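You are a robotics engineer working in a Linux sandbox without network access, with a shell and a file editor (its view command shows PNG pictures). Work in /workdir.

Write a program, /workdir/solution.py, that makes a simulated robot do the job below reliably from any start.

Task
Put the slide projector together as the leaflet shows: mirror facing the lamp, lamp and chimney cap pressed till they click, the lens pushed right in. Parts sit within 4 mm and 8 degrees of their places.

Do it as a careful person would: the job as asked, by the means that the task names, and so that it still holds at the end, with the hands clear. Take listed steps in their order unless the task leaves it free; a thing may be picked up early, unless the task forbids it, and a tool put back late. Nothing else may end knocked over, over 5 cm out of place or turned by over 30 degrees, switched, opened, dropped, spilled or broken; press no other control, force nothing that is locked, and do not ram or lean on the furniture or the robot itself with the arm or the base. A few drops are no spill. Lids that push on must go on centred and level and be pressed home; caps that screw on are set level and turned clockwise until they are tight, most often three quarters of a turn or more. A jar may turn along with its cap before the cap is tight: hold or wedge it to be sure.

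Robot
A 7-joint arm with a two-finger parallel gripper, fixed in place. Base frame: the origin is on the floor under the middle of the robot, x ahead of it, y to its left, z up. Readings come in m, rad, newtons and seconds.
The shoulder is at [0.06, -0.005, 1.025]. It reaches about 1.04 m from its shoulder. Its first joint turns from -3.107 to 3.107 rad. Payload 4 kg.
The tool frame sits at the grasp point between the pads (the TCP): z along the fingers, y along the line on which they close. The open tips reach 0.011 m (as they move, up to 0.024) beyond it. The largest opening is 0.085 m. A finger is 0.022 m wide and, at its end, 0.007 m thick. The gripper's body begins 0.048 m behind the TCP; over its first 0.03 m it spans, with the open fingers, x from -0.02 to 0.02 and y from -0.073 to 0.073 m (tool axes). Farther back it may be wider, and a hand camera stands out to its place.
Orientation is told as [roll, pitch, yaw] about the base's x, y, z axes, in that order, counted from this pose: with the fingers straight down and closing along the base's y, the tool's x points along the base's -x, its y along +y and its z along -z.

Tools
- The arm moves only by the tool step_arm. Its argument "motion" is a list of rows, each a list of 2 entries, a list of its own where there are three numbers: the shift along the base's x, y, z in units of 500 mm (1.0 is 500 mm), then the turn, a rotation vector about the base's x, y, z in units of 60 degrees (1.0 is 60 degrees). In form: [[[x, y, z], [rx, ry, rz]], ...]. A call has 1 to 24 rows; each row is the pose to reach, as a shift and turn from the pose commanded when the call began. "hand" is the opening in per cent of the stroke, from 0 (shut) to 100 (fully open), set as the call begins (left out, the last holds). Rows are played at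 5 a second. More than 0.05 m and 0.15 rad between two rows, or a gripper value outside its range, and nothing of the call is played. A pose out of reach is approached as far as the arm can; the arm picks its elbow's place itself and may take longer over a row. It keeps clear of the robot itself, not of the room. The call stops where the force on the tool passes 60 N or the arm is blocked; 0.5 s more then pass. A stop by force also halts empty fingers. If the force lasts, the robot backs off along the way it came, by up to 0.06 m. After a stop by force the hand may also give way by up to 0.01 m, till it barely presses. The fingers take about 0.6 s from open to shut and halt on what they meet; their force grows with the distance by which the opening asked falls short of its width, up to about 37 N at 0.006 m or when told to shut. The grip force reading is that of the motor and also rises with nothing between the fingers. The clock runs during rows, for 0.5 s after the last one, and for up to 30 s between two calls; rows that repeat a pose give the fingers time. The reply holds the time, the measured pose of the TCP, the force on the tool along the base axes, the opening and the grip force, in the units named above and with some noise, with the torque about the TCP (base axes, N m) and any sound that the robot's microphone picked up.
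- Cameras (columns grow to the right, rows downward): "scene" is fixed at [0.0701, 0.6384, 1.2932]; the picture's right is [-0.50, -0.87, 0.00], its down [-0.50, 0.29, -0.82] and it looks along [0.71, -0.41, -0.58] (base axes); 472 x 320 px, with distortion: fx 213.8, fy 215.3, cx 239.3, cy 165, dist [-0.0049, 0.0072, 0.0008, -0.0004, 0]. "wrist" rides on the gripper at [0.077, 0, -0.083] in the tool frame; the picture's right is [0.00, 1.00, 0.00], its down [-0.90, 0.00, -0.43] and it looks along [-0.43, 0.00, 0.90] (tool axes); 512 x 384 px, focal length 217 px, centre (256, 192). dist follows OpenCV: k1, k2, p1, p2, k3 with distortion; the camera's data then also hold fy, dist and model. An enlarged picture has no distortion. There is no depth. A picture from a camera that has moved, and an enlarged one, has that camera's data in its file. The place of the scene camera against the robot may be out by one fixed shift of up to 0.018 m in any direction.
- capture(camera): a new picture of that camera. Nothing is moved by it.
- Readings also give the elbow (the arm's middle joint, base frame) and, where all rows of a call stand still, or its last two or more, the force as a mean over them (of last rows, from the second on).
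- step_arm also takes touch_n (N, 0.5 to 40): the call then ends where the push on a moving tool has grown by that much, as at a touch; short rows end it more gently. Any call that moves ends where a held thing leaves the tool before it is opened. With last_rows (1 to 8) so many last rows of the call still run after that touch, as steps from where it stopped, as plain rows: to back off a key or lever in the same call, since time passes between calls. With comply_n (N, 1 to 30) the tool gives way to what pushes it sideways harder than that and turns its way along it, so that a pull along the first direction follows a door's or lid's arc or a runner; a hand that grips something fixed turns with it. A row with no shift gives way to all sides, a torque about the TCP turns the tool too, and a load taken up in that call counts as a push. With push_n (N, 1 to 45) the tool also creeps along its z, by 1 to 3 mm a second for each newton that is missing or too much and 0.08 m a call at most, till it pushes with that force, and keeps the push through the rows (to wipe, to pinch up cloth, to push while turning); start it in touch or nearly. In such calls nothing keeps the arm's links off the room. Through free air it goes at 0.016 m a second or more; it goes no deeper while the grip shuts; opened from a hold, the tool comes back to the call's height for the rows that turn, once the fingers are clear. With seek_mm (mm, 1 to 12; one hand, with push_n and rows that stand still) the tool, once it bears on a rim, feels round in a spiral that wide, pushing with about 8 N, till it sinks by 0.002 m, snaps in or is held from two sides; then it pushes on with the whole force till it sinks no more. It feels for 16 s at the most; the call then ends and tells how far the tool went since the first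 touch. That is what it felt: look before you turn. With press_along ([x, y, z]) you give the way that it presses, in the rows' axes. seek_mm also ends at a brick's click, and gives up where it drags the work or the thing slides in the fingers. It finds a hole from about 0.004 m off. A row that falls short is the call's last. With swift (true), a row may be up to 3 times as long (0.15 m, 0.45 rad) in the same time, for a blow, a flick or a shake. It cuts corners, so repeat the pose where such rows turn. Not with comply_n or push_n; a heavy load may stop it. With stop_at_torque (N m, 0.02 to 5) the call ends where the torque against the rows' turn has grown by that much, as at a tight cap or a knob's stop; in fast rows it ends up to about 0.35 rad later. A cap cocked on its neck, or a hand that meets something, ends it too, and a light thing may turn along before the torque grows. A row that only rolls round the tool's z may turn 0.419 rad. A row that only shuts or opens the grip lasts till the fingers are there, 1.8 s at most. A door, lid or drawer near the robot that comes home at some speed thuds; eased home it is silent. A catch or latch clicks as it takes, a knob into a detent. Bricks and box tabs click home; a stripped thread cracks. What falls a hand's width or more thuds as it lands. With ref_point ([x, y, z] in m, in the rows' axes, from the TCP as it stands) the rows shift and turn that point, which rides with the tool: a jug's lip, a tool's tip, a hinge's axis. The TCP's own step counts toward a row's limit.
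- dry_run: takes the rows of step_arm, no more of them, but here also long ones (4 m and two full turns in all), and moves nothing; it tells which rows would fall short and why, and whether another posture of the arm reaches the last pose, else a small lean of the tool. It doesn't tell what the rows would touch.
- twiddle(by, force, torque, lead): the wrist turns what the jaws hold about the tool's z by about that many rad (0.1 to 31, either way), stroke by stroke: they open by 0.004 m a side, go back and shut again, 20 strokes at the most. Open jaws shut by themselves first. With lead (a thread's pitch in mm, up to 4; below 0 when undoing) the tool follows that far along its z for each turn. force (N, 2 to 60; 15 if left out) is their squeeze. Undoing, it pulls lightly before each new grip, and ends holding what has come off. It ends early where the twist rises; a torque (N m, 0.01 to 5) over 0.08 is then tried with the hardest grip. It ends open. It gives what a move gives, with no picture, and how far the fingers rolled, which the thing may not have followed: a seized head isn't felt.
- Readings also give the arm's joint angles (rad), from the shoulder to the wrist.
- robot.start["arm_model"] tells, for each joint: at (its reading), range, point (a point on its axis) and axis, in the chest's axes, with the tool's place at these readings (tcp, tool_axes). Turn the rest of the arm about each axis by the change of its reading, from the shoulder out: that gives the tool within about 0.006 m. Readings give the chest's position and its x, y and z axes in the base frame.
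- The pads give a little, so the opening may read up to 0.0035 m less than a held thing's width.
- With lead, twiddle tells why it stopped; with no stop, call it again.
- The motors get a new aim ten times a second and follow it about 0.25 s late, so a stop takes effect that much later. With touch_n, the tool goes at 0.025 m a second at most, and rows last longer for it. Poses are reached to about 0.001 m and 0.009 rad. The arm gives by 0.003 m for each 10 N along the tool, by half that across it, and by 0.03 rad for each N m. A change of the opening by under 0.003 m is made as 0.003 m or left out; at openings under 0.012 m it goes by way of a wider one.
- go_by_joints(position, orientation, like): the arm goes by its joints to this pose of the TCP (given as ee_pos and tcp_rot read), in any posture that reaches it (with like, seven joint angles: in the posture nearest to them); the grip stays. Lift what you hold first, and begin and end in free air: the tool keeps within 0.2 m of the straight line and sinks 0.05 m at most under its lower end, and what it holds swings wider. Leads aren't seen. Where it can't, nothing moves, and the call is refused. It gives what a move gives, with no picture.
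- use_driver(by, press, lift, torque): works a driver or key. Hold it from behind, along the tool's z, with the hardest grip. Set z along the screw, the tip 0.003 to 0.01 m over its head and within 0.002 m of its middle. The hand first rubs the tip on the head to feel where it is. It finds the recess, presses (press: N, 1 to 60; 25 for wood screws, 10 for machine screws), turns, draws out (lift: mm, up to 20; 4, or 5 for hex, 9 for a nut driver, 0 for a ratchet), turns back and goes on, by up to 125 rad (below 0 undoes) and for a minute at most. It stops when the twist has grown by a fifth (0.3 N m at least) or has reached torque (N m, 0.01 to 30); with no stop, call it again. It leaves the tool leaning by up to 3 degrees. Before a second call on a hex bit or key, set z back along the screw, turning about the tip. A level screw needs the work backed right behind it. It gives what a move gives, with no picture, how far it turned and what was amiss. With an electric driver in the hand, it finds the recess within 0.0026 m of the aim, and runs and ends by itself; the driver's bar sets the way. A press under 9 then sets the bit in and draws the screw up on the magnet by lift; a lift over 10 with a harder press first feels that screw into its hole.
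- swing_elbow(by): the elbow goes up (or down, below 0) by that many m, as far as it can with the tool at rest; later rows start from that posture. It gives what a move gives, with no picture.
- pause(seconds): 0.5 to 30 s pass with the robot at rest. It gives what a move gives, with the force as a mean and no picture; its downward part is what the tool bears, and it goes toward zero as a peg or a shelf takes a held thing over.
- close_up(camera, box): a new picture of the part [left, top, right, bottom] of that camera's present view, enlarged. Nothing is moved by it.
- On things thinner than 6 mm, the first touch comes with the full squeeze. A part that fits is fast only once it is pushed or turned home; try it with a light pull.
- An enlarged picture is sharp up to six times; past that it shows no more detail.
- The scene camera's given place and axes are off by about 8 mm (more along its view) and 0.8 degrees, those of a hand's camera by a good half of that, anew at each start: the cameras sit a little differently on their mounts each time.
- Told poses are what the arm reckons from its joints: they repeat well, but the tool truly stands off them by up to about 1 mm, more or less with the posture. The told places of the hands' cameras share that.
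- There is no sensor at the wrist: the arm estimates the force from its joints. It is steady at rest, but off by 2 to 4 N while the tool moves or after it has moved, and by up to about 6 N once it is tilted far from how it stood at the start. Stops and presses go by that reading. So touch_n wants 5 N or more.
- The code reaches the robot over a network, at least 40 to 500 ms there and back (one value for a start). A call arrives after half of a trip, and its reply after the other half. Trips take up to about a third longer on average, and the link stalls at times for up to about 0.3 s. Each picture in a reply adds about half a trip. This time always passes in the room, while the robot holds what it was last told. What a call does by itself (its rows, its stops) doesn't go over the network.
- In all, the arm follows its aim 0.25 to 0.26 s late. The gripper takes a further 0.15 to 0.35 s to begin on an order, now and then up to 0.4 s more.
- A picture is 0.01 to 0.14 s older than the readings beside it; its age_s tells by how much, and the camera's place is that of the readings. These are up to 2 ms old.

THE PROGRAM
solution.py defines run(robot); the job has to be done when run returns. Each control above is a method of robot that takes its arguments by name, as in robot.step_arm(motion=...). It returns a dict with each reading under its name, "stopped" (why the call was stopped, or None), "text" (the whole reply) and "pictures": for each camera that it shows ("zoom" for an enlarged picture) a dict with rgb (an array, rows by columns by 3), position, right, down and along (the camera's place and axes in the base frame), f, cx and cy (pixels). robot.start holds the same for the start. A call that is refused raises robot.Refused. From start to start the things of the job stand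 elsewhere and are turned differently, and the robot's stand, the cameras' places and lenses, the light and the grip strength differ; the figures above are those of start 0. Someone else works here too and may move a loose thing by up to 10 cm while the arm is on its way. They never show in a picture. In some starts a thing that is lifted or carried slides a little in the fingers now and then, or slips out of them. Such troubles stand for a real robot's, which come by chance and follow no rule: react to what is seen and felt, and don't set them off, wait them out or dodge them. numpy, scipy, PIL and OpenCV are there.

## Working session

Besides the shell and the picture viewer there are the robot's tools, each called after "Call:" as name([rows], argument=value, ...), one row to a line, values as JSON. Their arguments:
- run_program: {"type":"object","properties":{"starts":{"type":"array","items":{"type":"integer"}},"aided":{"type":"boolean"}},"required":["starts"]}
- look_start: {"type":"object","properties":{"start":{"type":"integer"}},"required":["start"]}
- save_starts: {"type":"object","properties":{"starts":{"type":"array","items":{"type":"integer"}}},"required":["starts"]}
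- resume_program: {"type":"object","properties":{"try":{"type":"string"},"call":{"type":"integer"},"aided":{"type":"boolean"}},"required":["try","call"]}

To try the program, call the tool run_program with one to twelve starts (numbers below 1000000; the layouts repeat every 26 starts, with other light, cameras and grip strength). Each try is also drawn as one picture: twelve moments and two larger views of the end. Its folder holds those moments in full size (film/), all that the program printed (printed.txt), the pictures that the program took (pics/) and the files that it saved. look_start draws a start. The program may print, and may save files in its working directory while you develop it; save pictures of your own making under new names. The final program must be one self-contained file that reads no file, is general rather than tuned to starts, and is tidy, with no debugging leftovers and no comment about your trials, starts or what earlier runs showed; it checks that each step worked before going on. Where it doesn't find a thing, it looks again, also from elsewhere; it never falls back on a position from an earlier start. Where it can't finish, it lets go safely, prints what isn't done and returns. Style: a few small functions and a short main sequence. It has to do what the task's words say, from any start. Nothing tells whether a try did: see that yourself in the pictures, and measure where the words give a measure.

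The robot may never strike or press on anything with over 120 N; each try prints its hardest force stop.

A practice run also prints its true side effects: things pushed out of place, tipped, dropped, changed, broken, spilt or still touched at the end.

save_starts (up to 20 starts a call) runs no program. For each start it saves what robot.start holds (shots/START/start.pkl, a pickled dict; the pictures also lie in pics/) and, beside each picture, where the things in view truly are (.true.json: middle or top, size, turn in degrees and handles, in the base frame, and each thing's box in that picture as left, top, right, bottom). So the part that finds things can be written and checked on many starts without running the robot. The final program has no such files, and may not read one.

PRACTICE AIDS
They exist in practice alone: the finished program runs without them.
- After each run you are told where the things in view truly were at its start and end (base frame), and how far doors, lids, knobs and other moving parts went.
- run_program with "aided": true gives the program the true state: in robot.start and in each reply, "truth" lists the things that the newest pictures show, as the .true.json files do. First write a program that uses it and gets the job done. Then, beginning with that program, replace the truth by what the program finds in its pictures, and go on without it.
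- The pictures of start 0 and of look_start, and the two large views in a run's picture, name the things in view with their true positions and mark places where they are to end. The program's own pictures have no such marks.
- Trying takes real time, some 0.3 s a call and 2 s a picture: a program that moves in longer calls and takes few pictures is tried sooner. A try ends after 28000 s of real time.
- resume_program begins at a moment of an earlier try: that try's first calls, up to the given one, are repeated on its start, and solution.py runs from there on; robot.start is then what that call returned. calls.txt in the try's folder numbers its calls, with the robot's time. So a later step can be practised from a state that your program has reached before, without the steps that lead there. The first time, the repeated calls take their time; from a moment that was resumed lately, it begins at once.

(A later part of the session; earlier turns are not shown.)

View /workdir/m1.png

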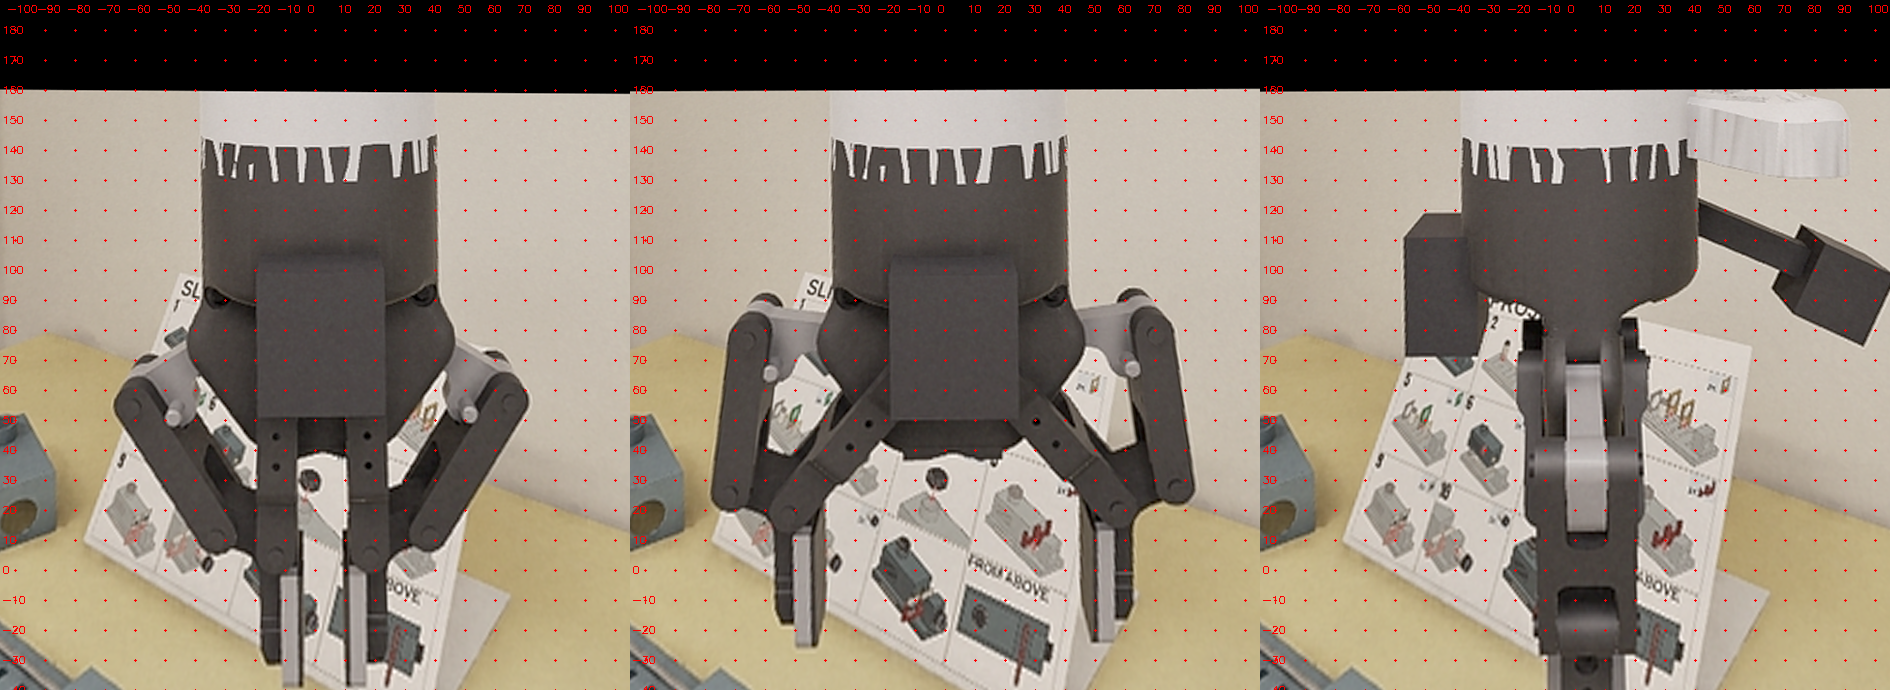

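View /workdir/m2.png

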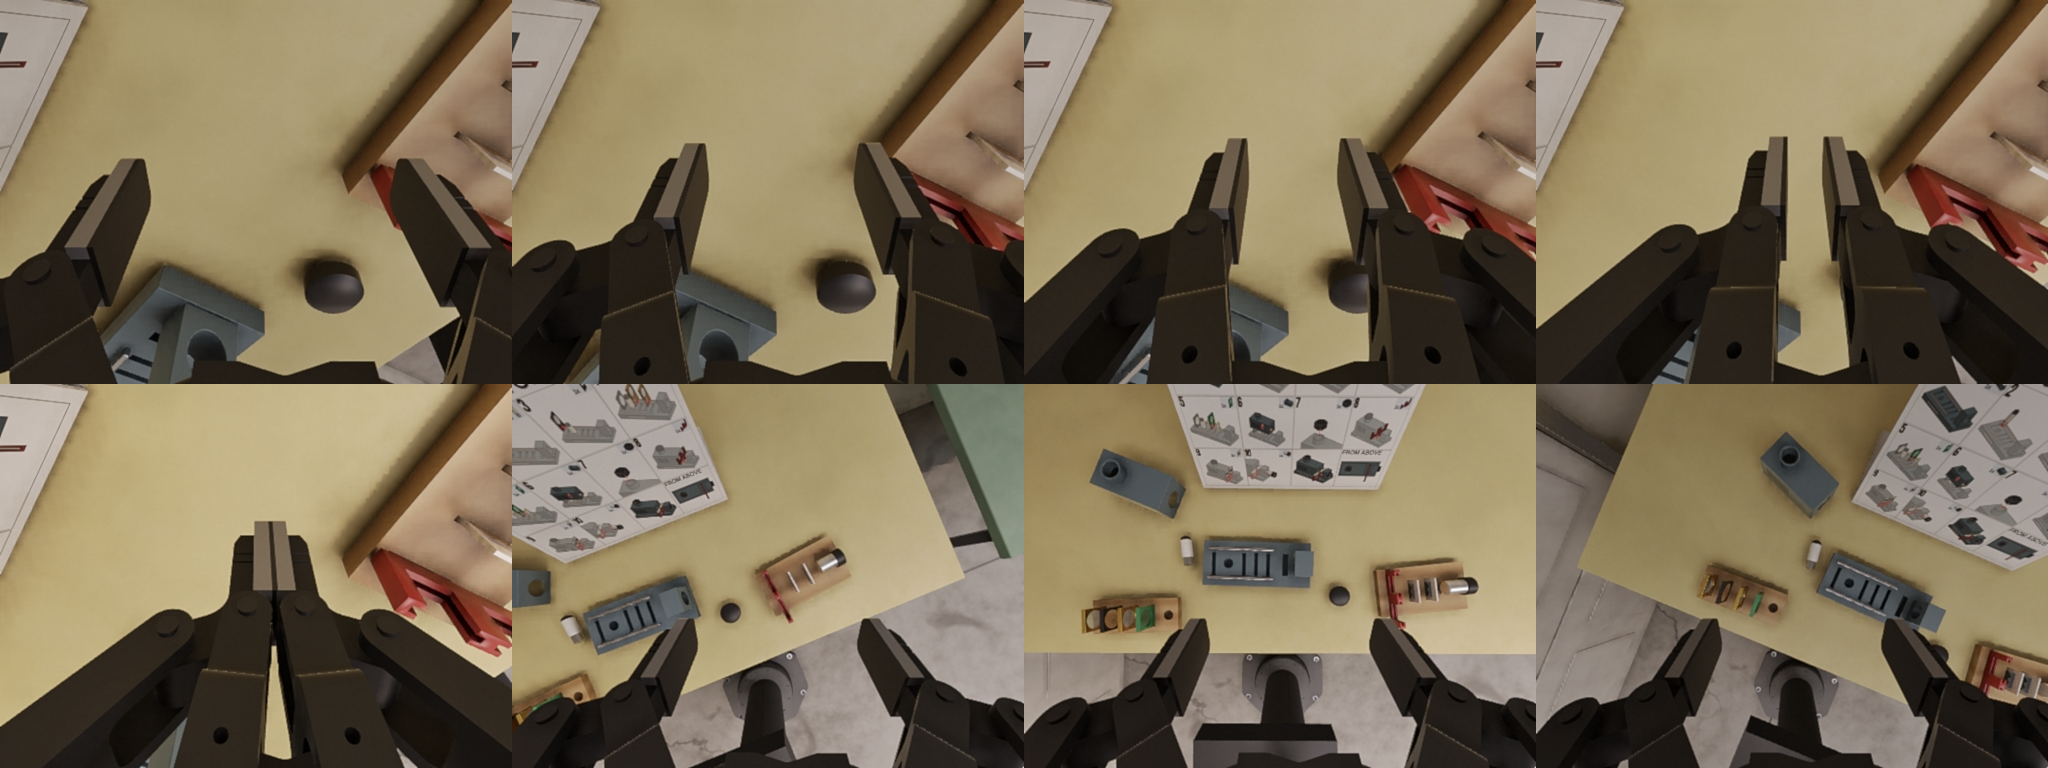

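```bash
cd /workdir && ls && cat lib0.py && cat vis0.py && cat mk.sh
```

```text
e1.py
grip0.py
lib0.py
m1.png
m2.png
mb.png
mc.png
meas.py
meas2.py
meas3.py
meas4.py
meas5.py
meas6.py
mh.png
mk.sh
ml.png
mo.png
mont.py
mount13.pkl
ms.png
ortho.py
pics
runs
shots
solution.py
start0
tab.py
tab2.py
vis0.py
import numpy as np, pickle
from scipy.spatial.transform import Rotation as Rot
R0=np.diag([-1.,1,-1])
def Rz(a): return Rot.from_euler('z',a).as_matrix()
def Ry(a): return Rot.from_euler('y',a).as_matrix()
def Rx(a): return Rot.from_euler('x',a).as_matrix()
def rv(v): return Rot.from_rotvec(v).as_matrix()
def pose(r): return np.array(r['ee_pos']), Rot.from_euler('xyz',r['tcp_rot']).as_matrix()@R0
def rpy(R): return Rot.from_matrix(R@R0.T).as_euler('xyz')
def swing(R):
    z=R[:,2]; ax=np.cross([0,0,-1],z); s=np.linalg.norm(ax)
    v=ax/max(s,1e-9)*np.arctan2(s,-z[2])
    M=rv(-v)@R@R0.T
    return v,np.arctan2(M[1,0],M[0,0])
def near(a,b): return b+(a-b+np.pi)%(2*np.pi)-np.pi
def az(p,R):
    w=p-0.31*R[:,2]; return np.arctan2(w[1],w[0]-0.06)
CT=np.array([[0,1,0],[-0.9024,0,-0.4307],[-0.4307,0,0.9024]]).T
CP=np.array([0.077,0,-0.083])
def show(r,t=''): print(t,r['time_s'],r['stopped'],r['ee_pos'],r['tcp_rot'],r['joint angles'],r['contact_force'],r['grip_width'],r['grasp_force'])
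class Arm:
    def __init__(s,robot):
        s.r=robot; s.last=robot.start; s.shots=[]
    def move(s,p,R=None,step=0.04,astep=0.14,**kw):
        p=np.array(p,float)
        if R is None: R=pose(s.last)[1]
        while True:
            p0,Rr=pose(s.last)
            v0,y0=swing(Rr); v1,y1=swing(R)
            y0=near(y0,s.last['joint angles'][6]+az(p0,Rr)+np.pi)
            y1n=near(y1,y0); y1=near(y1,az(p,R)+np.pi)
            if abs(y1n-y0)<0.3: y1=y1n
            d=p-p0
            n=max(1,int(np.ceil(max(np.linalg.norm(d)/step,(np.linalg.norm(v1-v0)+abs(y1-y0))/astep))))
            m=min(n,24); rows=[]
            for i in range(1,m+1):
                t=i/n; Ri=rv(v0+(v1-v0)*t)@Rz(y0+(y1-y0)*t)@R0
                w=Rot.from_matrix(Ri@Rr.T).as_rotvec()
                if np.linalg.norm(w)>3.0: m=i-1; break
                rows.append([list(d*t/0.5),list(w/(np.pi/3))])
            s.last=s.r.step_arm(motion=rows,**kw)
            if s.last['stopped'] or m==n or 'out of reach' in s.last['text']: return s.last
    def camera(s):
        p,R=pose(s.last); C=R@CT
        return dict(position=p+R@CP,right=C[:,0],down=C[:,1],along=C[:,2],f=216.7,cx=256,cy=192)
    def zoom(s,pts,tag=''):
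        uv=proj(s.camera(),pts); lo=uv.min(0)-8; hi=uv.max(0)+8
        h=np.clip(max((hi-lo)[1],(hi-lo)[0]*0.75)/2,32,192); u,v=(lo+hi)/2
        u=np.clip(u,h*4/3,512-h*4/3); v=np.clip(v,h,384-h)
        r=s.r.close_up(camera='wrist',box=[int(u-h*4/3),int(v-h),int(u+h*4/3),int(v+h)])
        s.shots.append(dict(tag=tag,pic=r['pictures']['zoom'],last={k:v for k,v in s.last.items() if k!='pictures'},truth=r.get('truth')))
    def full(s,tag=''):
        r=s.r.capture(camera='wrist')
        s.shots.append(dict(tag=tag,pic=r['pictures']['wrist'],last={k:v for k,v in s.last.items() if k!='pictures'},truth=r.get('truth')))
    def save(s): pickle.dump(s.shots,open('shots.pkl','wb'))
def proj(c,P):
    d=np.asarray(P,float)-c['position']
    z=d@c['along']
    return np.stack([c['cx']+c['f']*(d@c['right'])/z,c['cy']+c['f']*(d@c['down'])/z],-1)
def corners(t):
    s=np.array(t['size'])
    if t['tilt']>45: s=np.array([0.08,0.08,0.025])
    g=np.array([[a,b,c] for a in(-.5,.5) for b in(-.5,.5) for c in(-.5,.5)])*s
    return g@Rz(np.radians(t['yaw'])).T+t['centre']
import numpy as np, cv2
from scipy.spatial.transform import Rotation
from scipy.ndimage import map_coordinates
MM=1e-3
def pose(p=(0,0,0),rot=(0,0,0)):
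    T=np.eye(4); T[:3,3]=p; T[:3,:3]=Rotation.from_rotvec(rot).as_matrix() if np.ndim(rot)==1 else rot
    return T
def apply(T,P): return P@T[:3,:3].T+T[:3,3]
inv=np.linalg.inv
def nudge(T,d): return pose(T[:3,3]+d[:3],Rotation.from_rotvec(d[3:]).as_matrix()@T[:3,:3])
class Shape:
    def __init__(s): s.solids=[]; s.rows=[]; s.tags=[]
    def add(s,P,T,n1,n2,kind):
        P=np.atleast_2d(P)*MM
        s.rows.append(np.column_stack([P]+[np.broadcast_to(v,P.shape) for v in (T,n1,n2)]+[np.full(len(P),kind)])); s.tags+= [len(s.rows)]*len(P)
    def line(s,a,b,n1,n2,kind):
        a,b=np.array(a,float),np.array(b,float); L=np.linalg.norm(b-a); n=max(2,int(L/2.53))
        t=np.linspace(0.8,L-0.8,n)[:,None]/L
        s.add(a+t*(b-a),(b-a)/L,n1,n2,kind)
    def box(s,x,y,z,colour=None):
        lim=np.array([x,y,z],float); E=np.eye(3)
        s.solids.append(np.column_stack([np.vstack([E,-E]),np.r_[-lim[:,1],lim[:,0]]*MM]))
        for k in range(3):
            i,j=(k+1)%3,(k+2)%3
            for a in (0,1):
                for b in (0,1):
                    c=lim[i,a]*E[i]+lim[j,b]*E[j]
                    s.line(c+lim[k,0]*E[k],c+lim[k,1]*E[k],(2*a-1)*E[i],(2*b-1)*E[j],0)
        return s
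    def slot(s,x,y,z):
        c=[(x[0],y[0],z),(x[1],y[0],z),(x[1],y[1],z),(x[0],y[1],z)]
        for i in range(4): s.line(c[i],c[i-1],(0,0,1),(0,0,1),1)
        return s
    def ring(s,c,r,n):
        n=np.array(n,float); u=np.roll(n,1); v=np.cross(n,u); a=np.linspace(0,2*np.pi,48,endpoint=False)[:,None]
        s.add(c+r*(np.cos(a)*u+np.sin(a)*v),np.cos(a)*v-np.sin(a)*u,n,n,1); return s
    def lathe(s,prof,colour=None,x=0):
        prof=np.array(prof,float); Z=np.array([0,0,1.]); c=np.array([x,0,0.])
        def rad(n,ph=0): a=(np.arange(n)+ph)*2*np.pi/n; return np.column_stack([np.cos(a),np.sin(a),0*a])
        d=np.diff(prof,axis=0); nrm=np.vstack([[0,-1],d[:,::-1]*[1,-1]/np.linalg.norm(d,axis=1)[:,None],[0,1]])
        U=rad(48)
        for (r,z),a,b in zip(prof,nrm,nrm[1:]): s.add(c+r*U+z*Z,np.cross(Z,U),a[0]*U+a[1]*Z,b[0]*U+b[1]*Z,1)
        planes=[[0,0,-1,prof[0,1]*MM],[0,0,1,-prof[-1,1]*MM]]
        for p,q,n in zip(prof,prof[1:],nrm[1:]):
            L=np.linalg.norm(q-p); m=max(1,int(L/2.03))
            for t in (np.arange(m)+.5)/m:
                r,z=p+t*(q-p)
                s.add(c+r*U+z*Z,((q-p)[0]*U+(q-p)[1]*Z)/L,n[0]*rad(48,-.5)+n[1]*Z,n[0]*rad(48,.5)+n[1]*Z,2)
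            N=n[0]*rad(12)+n[1]*Z
            planes+=list(np.column_stack([N,-np.sum(N*(c+0.966*p[0]*rad(12)+p[1]*Z),1)*MM]))
        s.solids.append(np.array(planes)); return s
    def depth(s,P):
        return np.min([(P@S[:,:3].T+S[:,3]).max(1) for S in s.solids],0)
    def done(s):
        E=np.vstack(s.rows); P,a,b=E[:,:3],E[:,6:9],E[:,9:12]
        free=np.min([s.depth(P+0.2*MM*d) for d in (a+b,a-b,b-a)],0)>0
        s.keep=free|(E[:,12]>0); s.all=E; s.edges=E[s.keep]; s.tags=np.array(s.tags)[s.keep]; return s
    def hides(s,eye,P):
        hit=np.zeros(len(P),bool)
        for S in s.solids:
            h0=S[:,:3]@eye+S[:,3]+0.1*MM; dh=(P-eye)@S[:,:3].T
            t=-h0/np.where(abs(dh)<1e-12,1e-12,dh)
            hit|=np.where(dh<0,t,0).max(1,initial=0)<np.where(dh>=0,t,1).min(1,initial=1)
        return hit
class View:
    def __init__(s,pic,mount=np.eye(4)):
        s.told=pose(pic['position'],Rotation.from_matrix(np.column_stack([pic['right'],pic['down'],pic['along']])).as_matrix())
        s.T=s.told@mount; s.f=pic['f']; s.c=np.array([pic['cx'],pic['cy']]); s.rgb=pic['rgb']
        s.soft=cv2.GaussianBlur(s.rgb.astype(np.float32),(0,0),0.8)
    def project(s,P):
        Q=apply(inv(s.T),P); return s.c+s.f*Q[...,:2]/np.maximum(Q[...,2:],0.01)
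    def sample(s,uv):
        uv=(uv-0.5).astype(np.float32)
        return np.stack([map_coordinates(s.soft[...,k],[uv[...,1],uv[...,0]],order=1,mode='nearest') for k in range(3)],-1)
def outline(view,shape,T,others=()):
    E=shape.edges; eye=apply(inv(T),view.T[:3,3]); V=eye-E[:,:3]; V/=np.linalg.norm(V,axis=1)[:,None]
    a,b=np.sum(V*E[:,6:9],1),np.sum(V*E[:,9:12],1)
    i=np.flatnonzero(np.where(E[:,12]==2,a*b<0,np.maximum(a,b)>0.15))
    uv=view.project(apply(T,E[i,:3])); i=i[np.all((uv>5)&(uv<np.array(view.rgb.shape[1::-1])-5),1)]
    i=i[~shape.hides(eye,E[i,:3])]
    for o,To in others:
        if len(i): i=i[~o.hides(apply(inv(To),view.T[:3,3]),apply(inv(To)@T,E[i,:3]))]
    return i
def match(view,P,Tn,reach):
    uv=view.project(P); t=view.project(P+1e-4*Tn)-uv; n=t[:,::-1]*[1,-1]/np.linalg.norm(t,axis=1)[:,None]
    steps=np.arange(-np.ceil(reach)-1.5,np.ceil(reach)+2,0.5)
    c=view.sample(uv[:,None]+steps[:,None]*n[:,None])
    g=np.linalg.norm(c[:,2:]-c[:,:-2],axis=2); steps=steps[1:-1]
    peak=(g[:,1:-1]>=g[:,2:])&(g[:,1:-1]>g[:,:-2])
    sc=peak*np.sqrt(g[:,1:-1])*np.exp(-0.5*(steps[1:-1]/reach)**2*2)
    k=sc.argmax(1)+1; j=np.arange(len(k)); l,m,r=g[j,k-1],g[j,k],g[j,k+1]
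    off=steps[k]+0.25*(l-r)/np.minimum(l-2*m+r,-1e-6)
    w=np.clip((m-3)/15,0,1)*(sc.max(1)>0)
    Q=apply(inv(view.T),P)
    G=np.column_stack([n,-np.sum(n*Q[:,:2],1)/Q[:,2]])*view.f/Q[:,2:]
    return np.where(w>0,off,0),w,G@view.T[:3,:3].T
def draw(view,items,sc=2):
    im=cv2.resize(view.rgb[...,::-1],None,fx=sc,fy=sc,interpolation=cv2.INTER_CUBIC); im=(255*(im/255.)**0.75).astype(np.uint8)
    for k,(sh,T) in enumerate(items):
        i=outline(view,sh,T,items[:k]+items[k+1:])
        for u,v in view.project(apply(T,sh.edges[i,:3]))*sc-0.5: cv2.circle(im,(int(u*16),int(v*16)),12,(255,0,255),-1,cv2.LINE_AA,4)
    return im
cat lib0.py $1 > solution.py
```

```bash
cd /workdir && cat meas.py && cat meas6.py && ls shots/0 shots/0/pics && cat shots/0/pics/*scene.true.json | head -c 5000
```

```text
import pickle,sys
from vis0 import *
def sym(a,c=0): return (c-a/2,c+a/2)
def base(p):
    s=Shape().box(sym(p['L']),sym(p['W']),(2,p['H'])).box((p['s0'],p['s1']),sym(p['sw']),(p['H'],p['sh']))
    for k in (-1,1): s.box((p['r0'],p['r1']),sym(p['rw'],k*p['ry']),(p['H'],p['rh']))
    for k in ('xm','x1','x2','x3'): s.slot(sym(p['slw'],p[k]),sym(p['sll']),p['H'])
    s.slot(sym(p['cw'],p['xc']),sym(p['cl']),p['H']).ring((p['xl'],0,p['H']),p['rl'],(0,0,1))
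    s.ring((p['s0'],0,p['bz']),p['br'],(-1,0,0)).ring((p['s1'],0,p['bz']),p['br2'],(1,0,0))
    return s.done()
def hood(p):
    s=Shape().box(sym(p['L']),sym(p['W']),(0,p['H'])).lathe([(p['R'],p['H']),(p['R'],p['top'])],x=p['x']).ring((p['x'],0,p['top']),p['r'],(0,0,1))
    return s.ring((p['L']/2,0,p['bz']),p['br'],(1,0,0)).done()
def oblock(p):
    return Shape().box(sym(p['L']),sym(p['W']),(0,p['H'])).ring((p['x'],0,p['H']),p['r'],(0,0,1)).done()
def sblock(p): return Shape().box(sym(p['L']),sym(p['W']),(0,p['H'])).done()
def plate(p): 
    s=Shape().box(sym(p['T']),sym(p['W']),(0,p['H'])).ring((p['T']/2,0,p['z']),p['r'],(1,0,0))
    return s.ring((-p['T']/2,0,p['z']),p['r'],(-1,0,0)).done()
def mirror(p): return Shape().box(sym(p['T']),sym(p['W']),(0,p['H'])).ring((p['T']/2,0,p['z']),p['r'],(1,0,0)).done()
def slide(p): return Shape().box(sym(p['T']),sym(p['W']),(0,p['H'])).done()
def carrier(p):
    X=sym(p['T']); L=p['L']/2
    s=Shape().box(X,(-L,L),(p['z0'],p['z1'])).box(X,(-L,-L+p['pw']),(p['z1'],p['H'])).box(X,(L-p['pw'],L),(p['z1'],p['H'])).box(X,sym(p['cw']),(p['z1'],p['H']))
    s.box(X,sym(50,p['ty']),(0,p['z0']))
    g=p['g']/2; U=(0,0,1)
    for k in(-1,1):
        for x in (-g,g):
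            s.line((x,k*p['cw']/2,p['z1']),(x,k*(L-p['pw']),p['z1']),U,U,1)
            s.line((x,k*p['cw']/2,p['H']),(x,k*p['g0'],p['H']),U,U,1)
            s.line((x,k*(L-p['pw']),p['H']),(x,k*p['g1'],p['H']),U,U,1)
        for y in (p['g0'],p['g1']): s.line((-g,k*y,p['H']),(g,k*y,p['H']),U,U,1)
    return s.done()
def lens(p): return Shape().lathe([(p['r0'],0),(p['r'],p['ch']),(p['r'],p['z1'])]).lathe([(p['R'],p['z1']),(p['R'],p['L'])]).done()
def lamp(p): return Shape().lathe([(p['r0'],0),(p['r'],1.5),(p['r'],p['z1'])]).lathe([(p['r']+.3,p['z1']),(p['R'],p['z2']),(p['R'],p['z3']),(p['R']-.1,p['z4']),(p['rt'],p['L'])]).done()
def cap(p): return Shape().lathe([(p['r'],0),(p['r'],p['z1'])]).lathe([(p['R'],p['z1']),(p['R'],p['z2']),(p['rt'],p['L'])]).done()
class Obj:
    def __init__(s,name,fn,p,T,fixed=(),sig=(3,3,.05,.01,.01,2)):
        s.name,s.fn,s.p,s.T,s.T0=name,fn,dict(p),T,T.copy(); s.free=[k for k in p if k not in fixed]; s.p0=dict(p)
        s.sig=np.array(sig)*[MM,MM,MM,.01745,.01745,.01745]
def bundle(views,objs,mount,reaches,freeview=1,freemount=True,geom=True,occl=()):
    dv=[np.zeros(6) for v in views]; fs=0; f0=[v.f for v in views]
    for it,reach in enumerate(reaches):
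        for v,d,f in zip(views,dv,f0): v.T=nudge(v.told@mount,d); v.f=f*(1+fs)
        off=7+6*len(views); ix=[]
        for o in objs: o.sh=o.fn(o.p); ix.append(off); off+=6+len(o.free)
        H=np.zeros((off,off)); b=np.zeros(off); stat={}
        for oi,o in enumerate(objs):
            dP=[]
            for k in o.free:
                q=dict(o.p); q[k]+=1e-4; dP.append((o.fn(q).all[o.sh.keep,:3]-o.sh.edges[:,:3])/1e-4)
            dP=np.array(dP).reshape(len(o.free),len(o.sh.edges),3)
            for vi,v in enumerate(views):
                if o.name not in v.see: continue
                i=outline(v,o.sh,o.T,[(q.sh,q.T) for q in objs if q is not o]+[(g,v.told) for g in occl])
                if len(i)<5: continue
                P=apply(o.T,o.sh.edges[i,:3]); scale=v.f/np.linalg.norm(P.mean(0)-v.T[:3,3])*MM
                rp=max(1.5,reach*scale)
                r,w,G=match(v,P,o.sh.edges[i,3:6]@o.T[:3,:3].T,rp)
                w=w/(1+(r/(0.35*rp))**2)**2/(0.5*rp)**2
                J=np.zeros((len(i),off)); C=-np.hstack([G,np.cross(P-v.T[:3,3],G)])
                J[:,:3]=C[:,:3]@v.T[:3,:3]; J[:,3:6]=C[:,3:]@v.T[:3,:3]
                J[:,6]=-(G@v.T[:3,2])*((P-v.T[:3,3])@v.T[:3,2])
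                J[:,7+6*vi:13+6*vi]=C
                J[:,ix[oi]:ix[oi]+6]=np.hstack([G,np.cross(P-o.T[:3,3],G)])
                J[:,ix[oi]+6:ix[oi]+6+len(o.free)]=np.einsum('knc,nc->nk',dP[:,i],G@o.T[:3,:3])
                H+=J.T@(J*w[:,None]); b+=J.T@(w*r); stat.setdefault(o.name,[]).append(np.abs(r/scale)[w>0])
        def prior(sl,sig,cur): 
            ii=np.arange(off)[sl]; H[ii,ii]+=1/np.array(sig)**2; b[ii]-=cur/np.array(sig)**2
        late=it>=4
        prior(slice(0,6),[5e-3]*3+[.01]*3 if freemount else [1e-7]*6,np.zeros(6)); prior(slice(6,7),[.003 if late and freemount else 1e-7],fs)
        for vi in range(len(views)): prior(slice(7+6*vi,13+6*vi),np.array([3e-4]*3+[5e-4]*3)*(freeview if late and freeview else 1e-3),dv[vi])
        for oi,o in enumerate(objs):
            prior(slice(ix[oi],ix[oi]+6),o.sig,np.r_[o.T[:3,3]-o.T0[:3,3],Rotation.from_matrix(o.T[:3,:3]@o.T0[:3,:3].T).as_rotvec()])
            prior(slice(ix[oi]+6,ix[oi]+6+len(o.free)),[2. if geom and it>=2 else 1e-4]*len(o.free),np.array([o.p[k]-o.p0[k] for k in o.free]))
        x=np.linalg.solve(H,b); mount=mount@pose(x[:3],x[3:6]); fs+=x[6]
        for vi in range(len(views)): dv[vi]+=x[7+6*vi:13+6*vi]
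        for oi,o in enumerate(objs):
            o.T=nudge(o.T,x[ix[oi]:ix[oi]+6])
            for k,d in zip(o.free,x[ix[oi]+6:]): o.p[k]+=d
    np.set_printoptions(precision=2,suppress=True,linewidth=160)
    print('mount',mount[:3,3]*1e3,np.degrees(Rotation.from_matrix(mount[:3,:3]).as_rotvec()),'f',fs,'view rms',np.std(dv,0)*1e3)
    for o in objs:
        o.sh=o.fn(o.p)
        print(o.name,o.T[:3,3]*1e3,Rotation.from_matrix(o.T[:3,:3]).as_euler('xyz',degrees=True),'med',np.median(np.concatenate(stat[o.name])).round(2),{k:round(float(v),2) for k,v in o.p.items()})
    for v,d,f in zip(views,dv,f0): v.T=nudge(v.told@mount,d); v.f=f*(1+fs)
    return mount
def on(x,y,yaw,z=0.74): return pose((x,y,z),(0,0,np.radians(yaw)))
def sheet(name,views,objs,nc=2):
    ims=[draw(v,[(o.sh,o.T) for o in objs]) for v in views]
    cv2.imwrite(name,np.vstack([np.hstack(ims[i:i+nc]) for i in range(0,len(ims),nc)]))
PB=dict(L=250,W=104,H=24,s0=87,s1=123,sw=52,sh=84,r0=-113,r1=40,rw=5,ry=34.5,rh=29,xm=-104,x1=-30,x2=-2,x3=26,slw=9,sll=51,cw=13,xc=67,cl=51,xl=-66,rl=11.3,bz=56,br=17,br2=17)
if __name__=='__main__':
    S=pickle.load(open('runs/008_start13/shots.pkl','rb'))
    V=[View(s['pic']) for s in S]
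    for v in V: v.see=['base']
    B=Obj('base',base,PB,on(.585,.061,-92),sig=(3,3,1,.2,.2,2))
    m=bundle(V[2:14],[B],np.eye(4),[8,6,4,3,2,2,1.5,1,1,.7,.7,.7])
    pickle.dump(m,open('mount13.pkl','wb'))
    sheet('m1.png',[V[i] for i in (2,7,10,12)],[B])
from meas import *
S=pickle.load(open('runs/008_start13/shots.pkl','rb'))
V=[View(s['pic']) for s in S]
m=pose((-.0048,.001,.0043),np.radians([.25,0,0]))
RR=[4,3,3,2,2,2,1.5,1.5,1.5,1,1,1,1,1,.7,.7,.7,.7]
PB.update(xm=-100,x1=-29.3,x2=-1,x3=27.3,xc=67.6,s1=125,bz=54,H=24,r0=-112,rw=5.5,ry=34,rh=30)
G={}
G['b']=[Obj('base',base,PB,on(.585,.061,-91.7),sig=(3,3,.05,.02,.02,2))],V[2:14]
PP=dict(T=8,W=50,H=71,z=48,r=19)
O=[Obj('ob',oblock,dict(L=200,W=80,H=20,x=78,r=11.3),on(.463,.346,-88))]
for n,x,y,f in (('c1',.461,.418,plate),('m',.462,.380,mirror),('c2',.464,.342,plate),('f',.465,.304,plate)):
    O.append(Obj(n,f,PP,on(x,y,-88,.744),sig=(3,3,.05,.5,1,2)))
G['o']=O,V[14:26]
O=[Obj('sb',sblock,dict(L=200,W=110,H=20),on(.526,-.322,-84))]
O.append(Obj('car',carrier,dict(T=12,L=126,z0=16,z1=28,H=58,pw=12,cw=24,ty=0,g=4,g0=5.5,g1=57),on(.507,-.249,-84,.744),sig=(3,3,.05,.5,1,2),fixed=['ty']))
for n,x,y in (('s1',.523,-.293),('s2',.527,-.331)): O.append(Obj(n,slide,dict(T=3,W=50,H=50),on(x,y,-84,.744),sig=(3,3,.05,.5,1,2)))
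O.append(Obj('lens',lens,dict(r0=14.5,r=16,ch=2,z1=39,R=20,L=58),on(.533,-.388,-84,.781)@pose((-.029,0,0),(0,np.pi/2,0)),sig=(3,3,1,.5,1,2)))
G['s']=O,V[26:38]
G['l']=[Obj('lamp',lamp,dict(r0=9.5,r=11,z1=20,R=12.5,z2=23,z3=60,z4=66,rt=6,L=71),on(.617,.228,-83+90,.7525)@pose((-.0355,0,0),(0,np.pi/2,0)),sig=(3,3,.5,1,1,20))],V[38:50]
G['c']=[Obj('cap',cap,dict(r=15,z1=6,R=24,z2=17,rt=16,L=23),on(.510,-.132,0))],V[50:62]
G['h']=[Obj('hood',hood,dict(L=159,W=80,H=70,R=19,r=15,x=-37,top=90,bz=30,br=18),on(.763,.326,-112))],V[62:74]
A=[];W=[]
for O,vs in G.values():
    A+=O; W+=vs
    for v in vs: v.see=[o.name for o in O]
m=bundle(W,A,m,RR,freeview=1.5)
pickle.dump(m,open('mount13.pkl','wb'))
for k,(O,vs) in G.items(): sheet(f'm{k}.png',[vs[i] for i in (1,4,5,8)],O)
shots/0:
pics
start.pkl

shots/0/pics:
000_scene.json
000_scene.png
000_scene.true.json
000_wrist.json
000_wrist.png
000_wrist.true.json
{"time_s": 0.0, "things": [{"name": "projector base", "centre": [0.645, 0.064, 0.782], "size": [0.25, 0.104, 0.084], "yaw": -18.0, "tilt": 0, "foot_top_z": [0.74, 0.824], "box": [265, 134, 308, 182]}, {"name": "lamp mirror", "centre": [0.624, 0.392, 0.779], "size": [0.008, 0.05, 0.071], "yaw": -90.0, "tilt": 0, "foot_top_z": [0.744, 0.815], "box": [217, 172, 225, 192]}, {"name": "condenser lens", "centre": [0.624, 0.43, 0.779], "size": [0.008, 0.05, 0.071], "yaw": -90.0, "tilt": 0, "foot_top_z": [0.744, 0.815], "box": [208, 175, 216, 196]}, {"name": "heat filter", "centre": [0.624, 0.316, 0.779], "size": [0.008, 0.05, 0.071], "yaw": -90.0, "tilt": 0, "foot_top_z": [0.744, 0.815], "box": [235, 166, 243, 185]}, {"name": "condenser lens", "centre": [0.624, 0.354, 0.779], "size": [0.008, 0.05, 0.071], "yaw": -90.0, "tilt": 0, "foot_top_z": [0.744, 0.815], "box": [226, 169, 234, 188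]}, {"name": "lamp hood", "centre": [0.824, 0.419, 0.785], "size": [0.159, 0.08, 0.09], "yaw": -66.0, "tilt": 0, "foot_top_z": [0.74, 0.83], "box": [173, 143, 215, 179]}, {"name": "slide carrier", "centre": [0.633, -0.1, 0.773], "size": [0.012, 0.126, 0.058], "yaw": -112.0, "tilt": 0, "foot_top_z": [0.744, 0.802], "box": [307, 138, 322, 159]}, {"name": "mountain slide", "centre": [0.625, -0.147, 0.769], "size": [0.003, 0.05, 0.05], "yaw": -112.0, "tilt": 1, "foot_top_z": [0.744, 0.794], "box": [318, 141, 326, 153]}, {"name": "mountain slide", "centre": [0.611, -0.182, 0.769], "size": [0.003, 0.05, 0.05], "yaw": -112.0, "tilt": 1, "foot_top_z": [0.744, 0.794], "box": [326, 140, 333, 152]}, {"name": "projection lens", "centre": [0.589, -0.235, 0.781], "size": [0.058, 0.04, 0.04], "yaw": -112.0, "tilt": 0, "foot_top_z": [0.761, 0.801], "box": [334, 140, 349, 149]}, {"name": "projector lamp", "centre": [0.506, 0.29, 0.753], "size": [0.025, 0.025, 0.071], "yaw": 167.0, "tilt": 90, "foot_top_z": [0.735, 0.77], "box": [251, 193, 271, 203]}, {"name": "chimney cap", "centre": [0.776, -0.181, 0.751], "size": [0.048, 0.048, 0.023], "yaw": 47.0, "tilt": 0, "foot_top_z": [0.74, 0.763], "box": [299, 134, 308, 140]}, {"name": "slide block", "centre": [0.614, -0.174, 0.754], "size": [0.2, 0.11, 0.028], "yaw": -112.0, "tilt": 0, "foot_top_z": [0.74, 0.768], "box": [303, 143, 353, 161]}]}
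```

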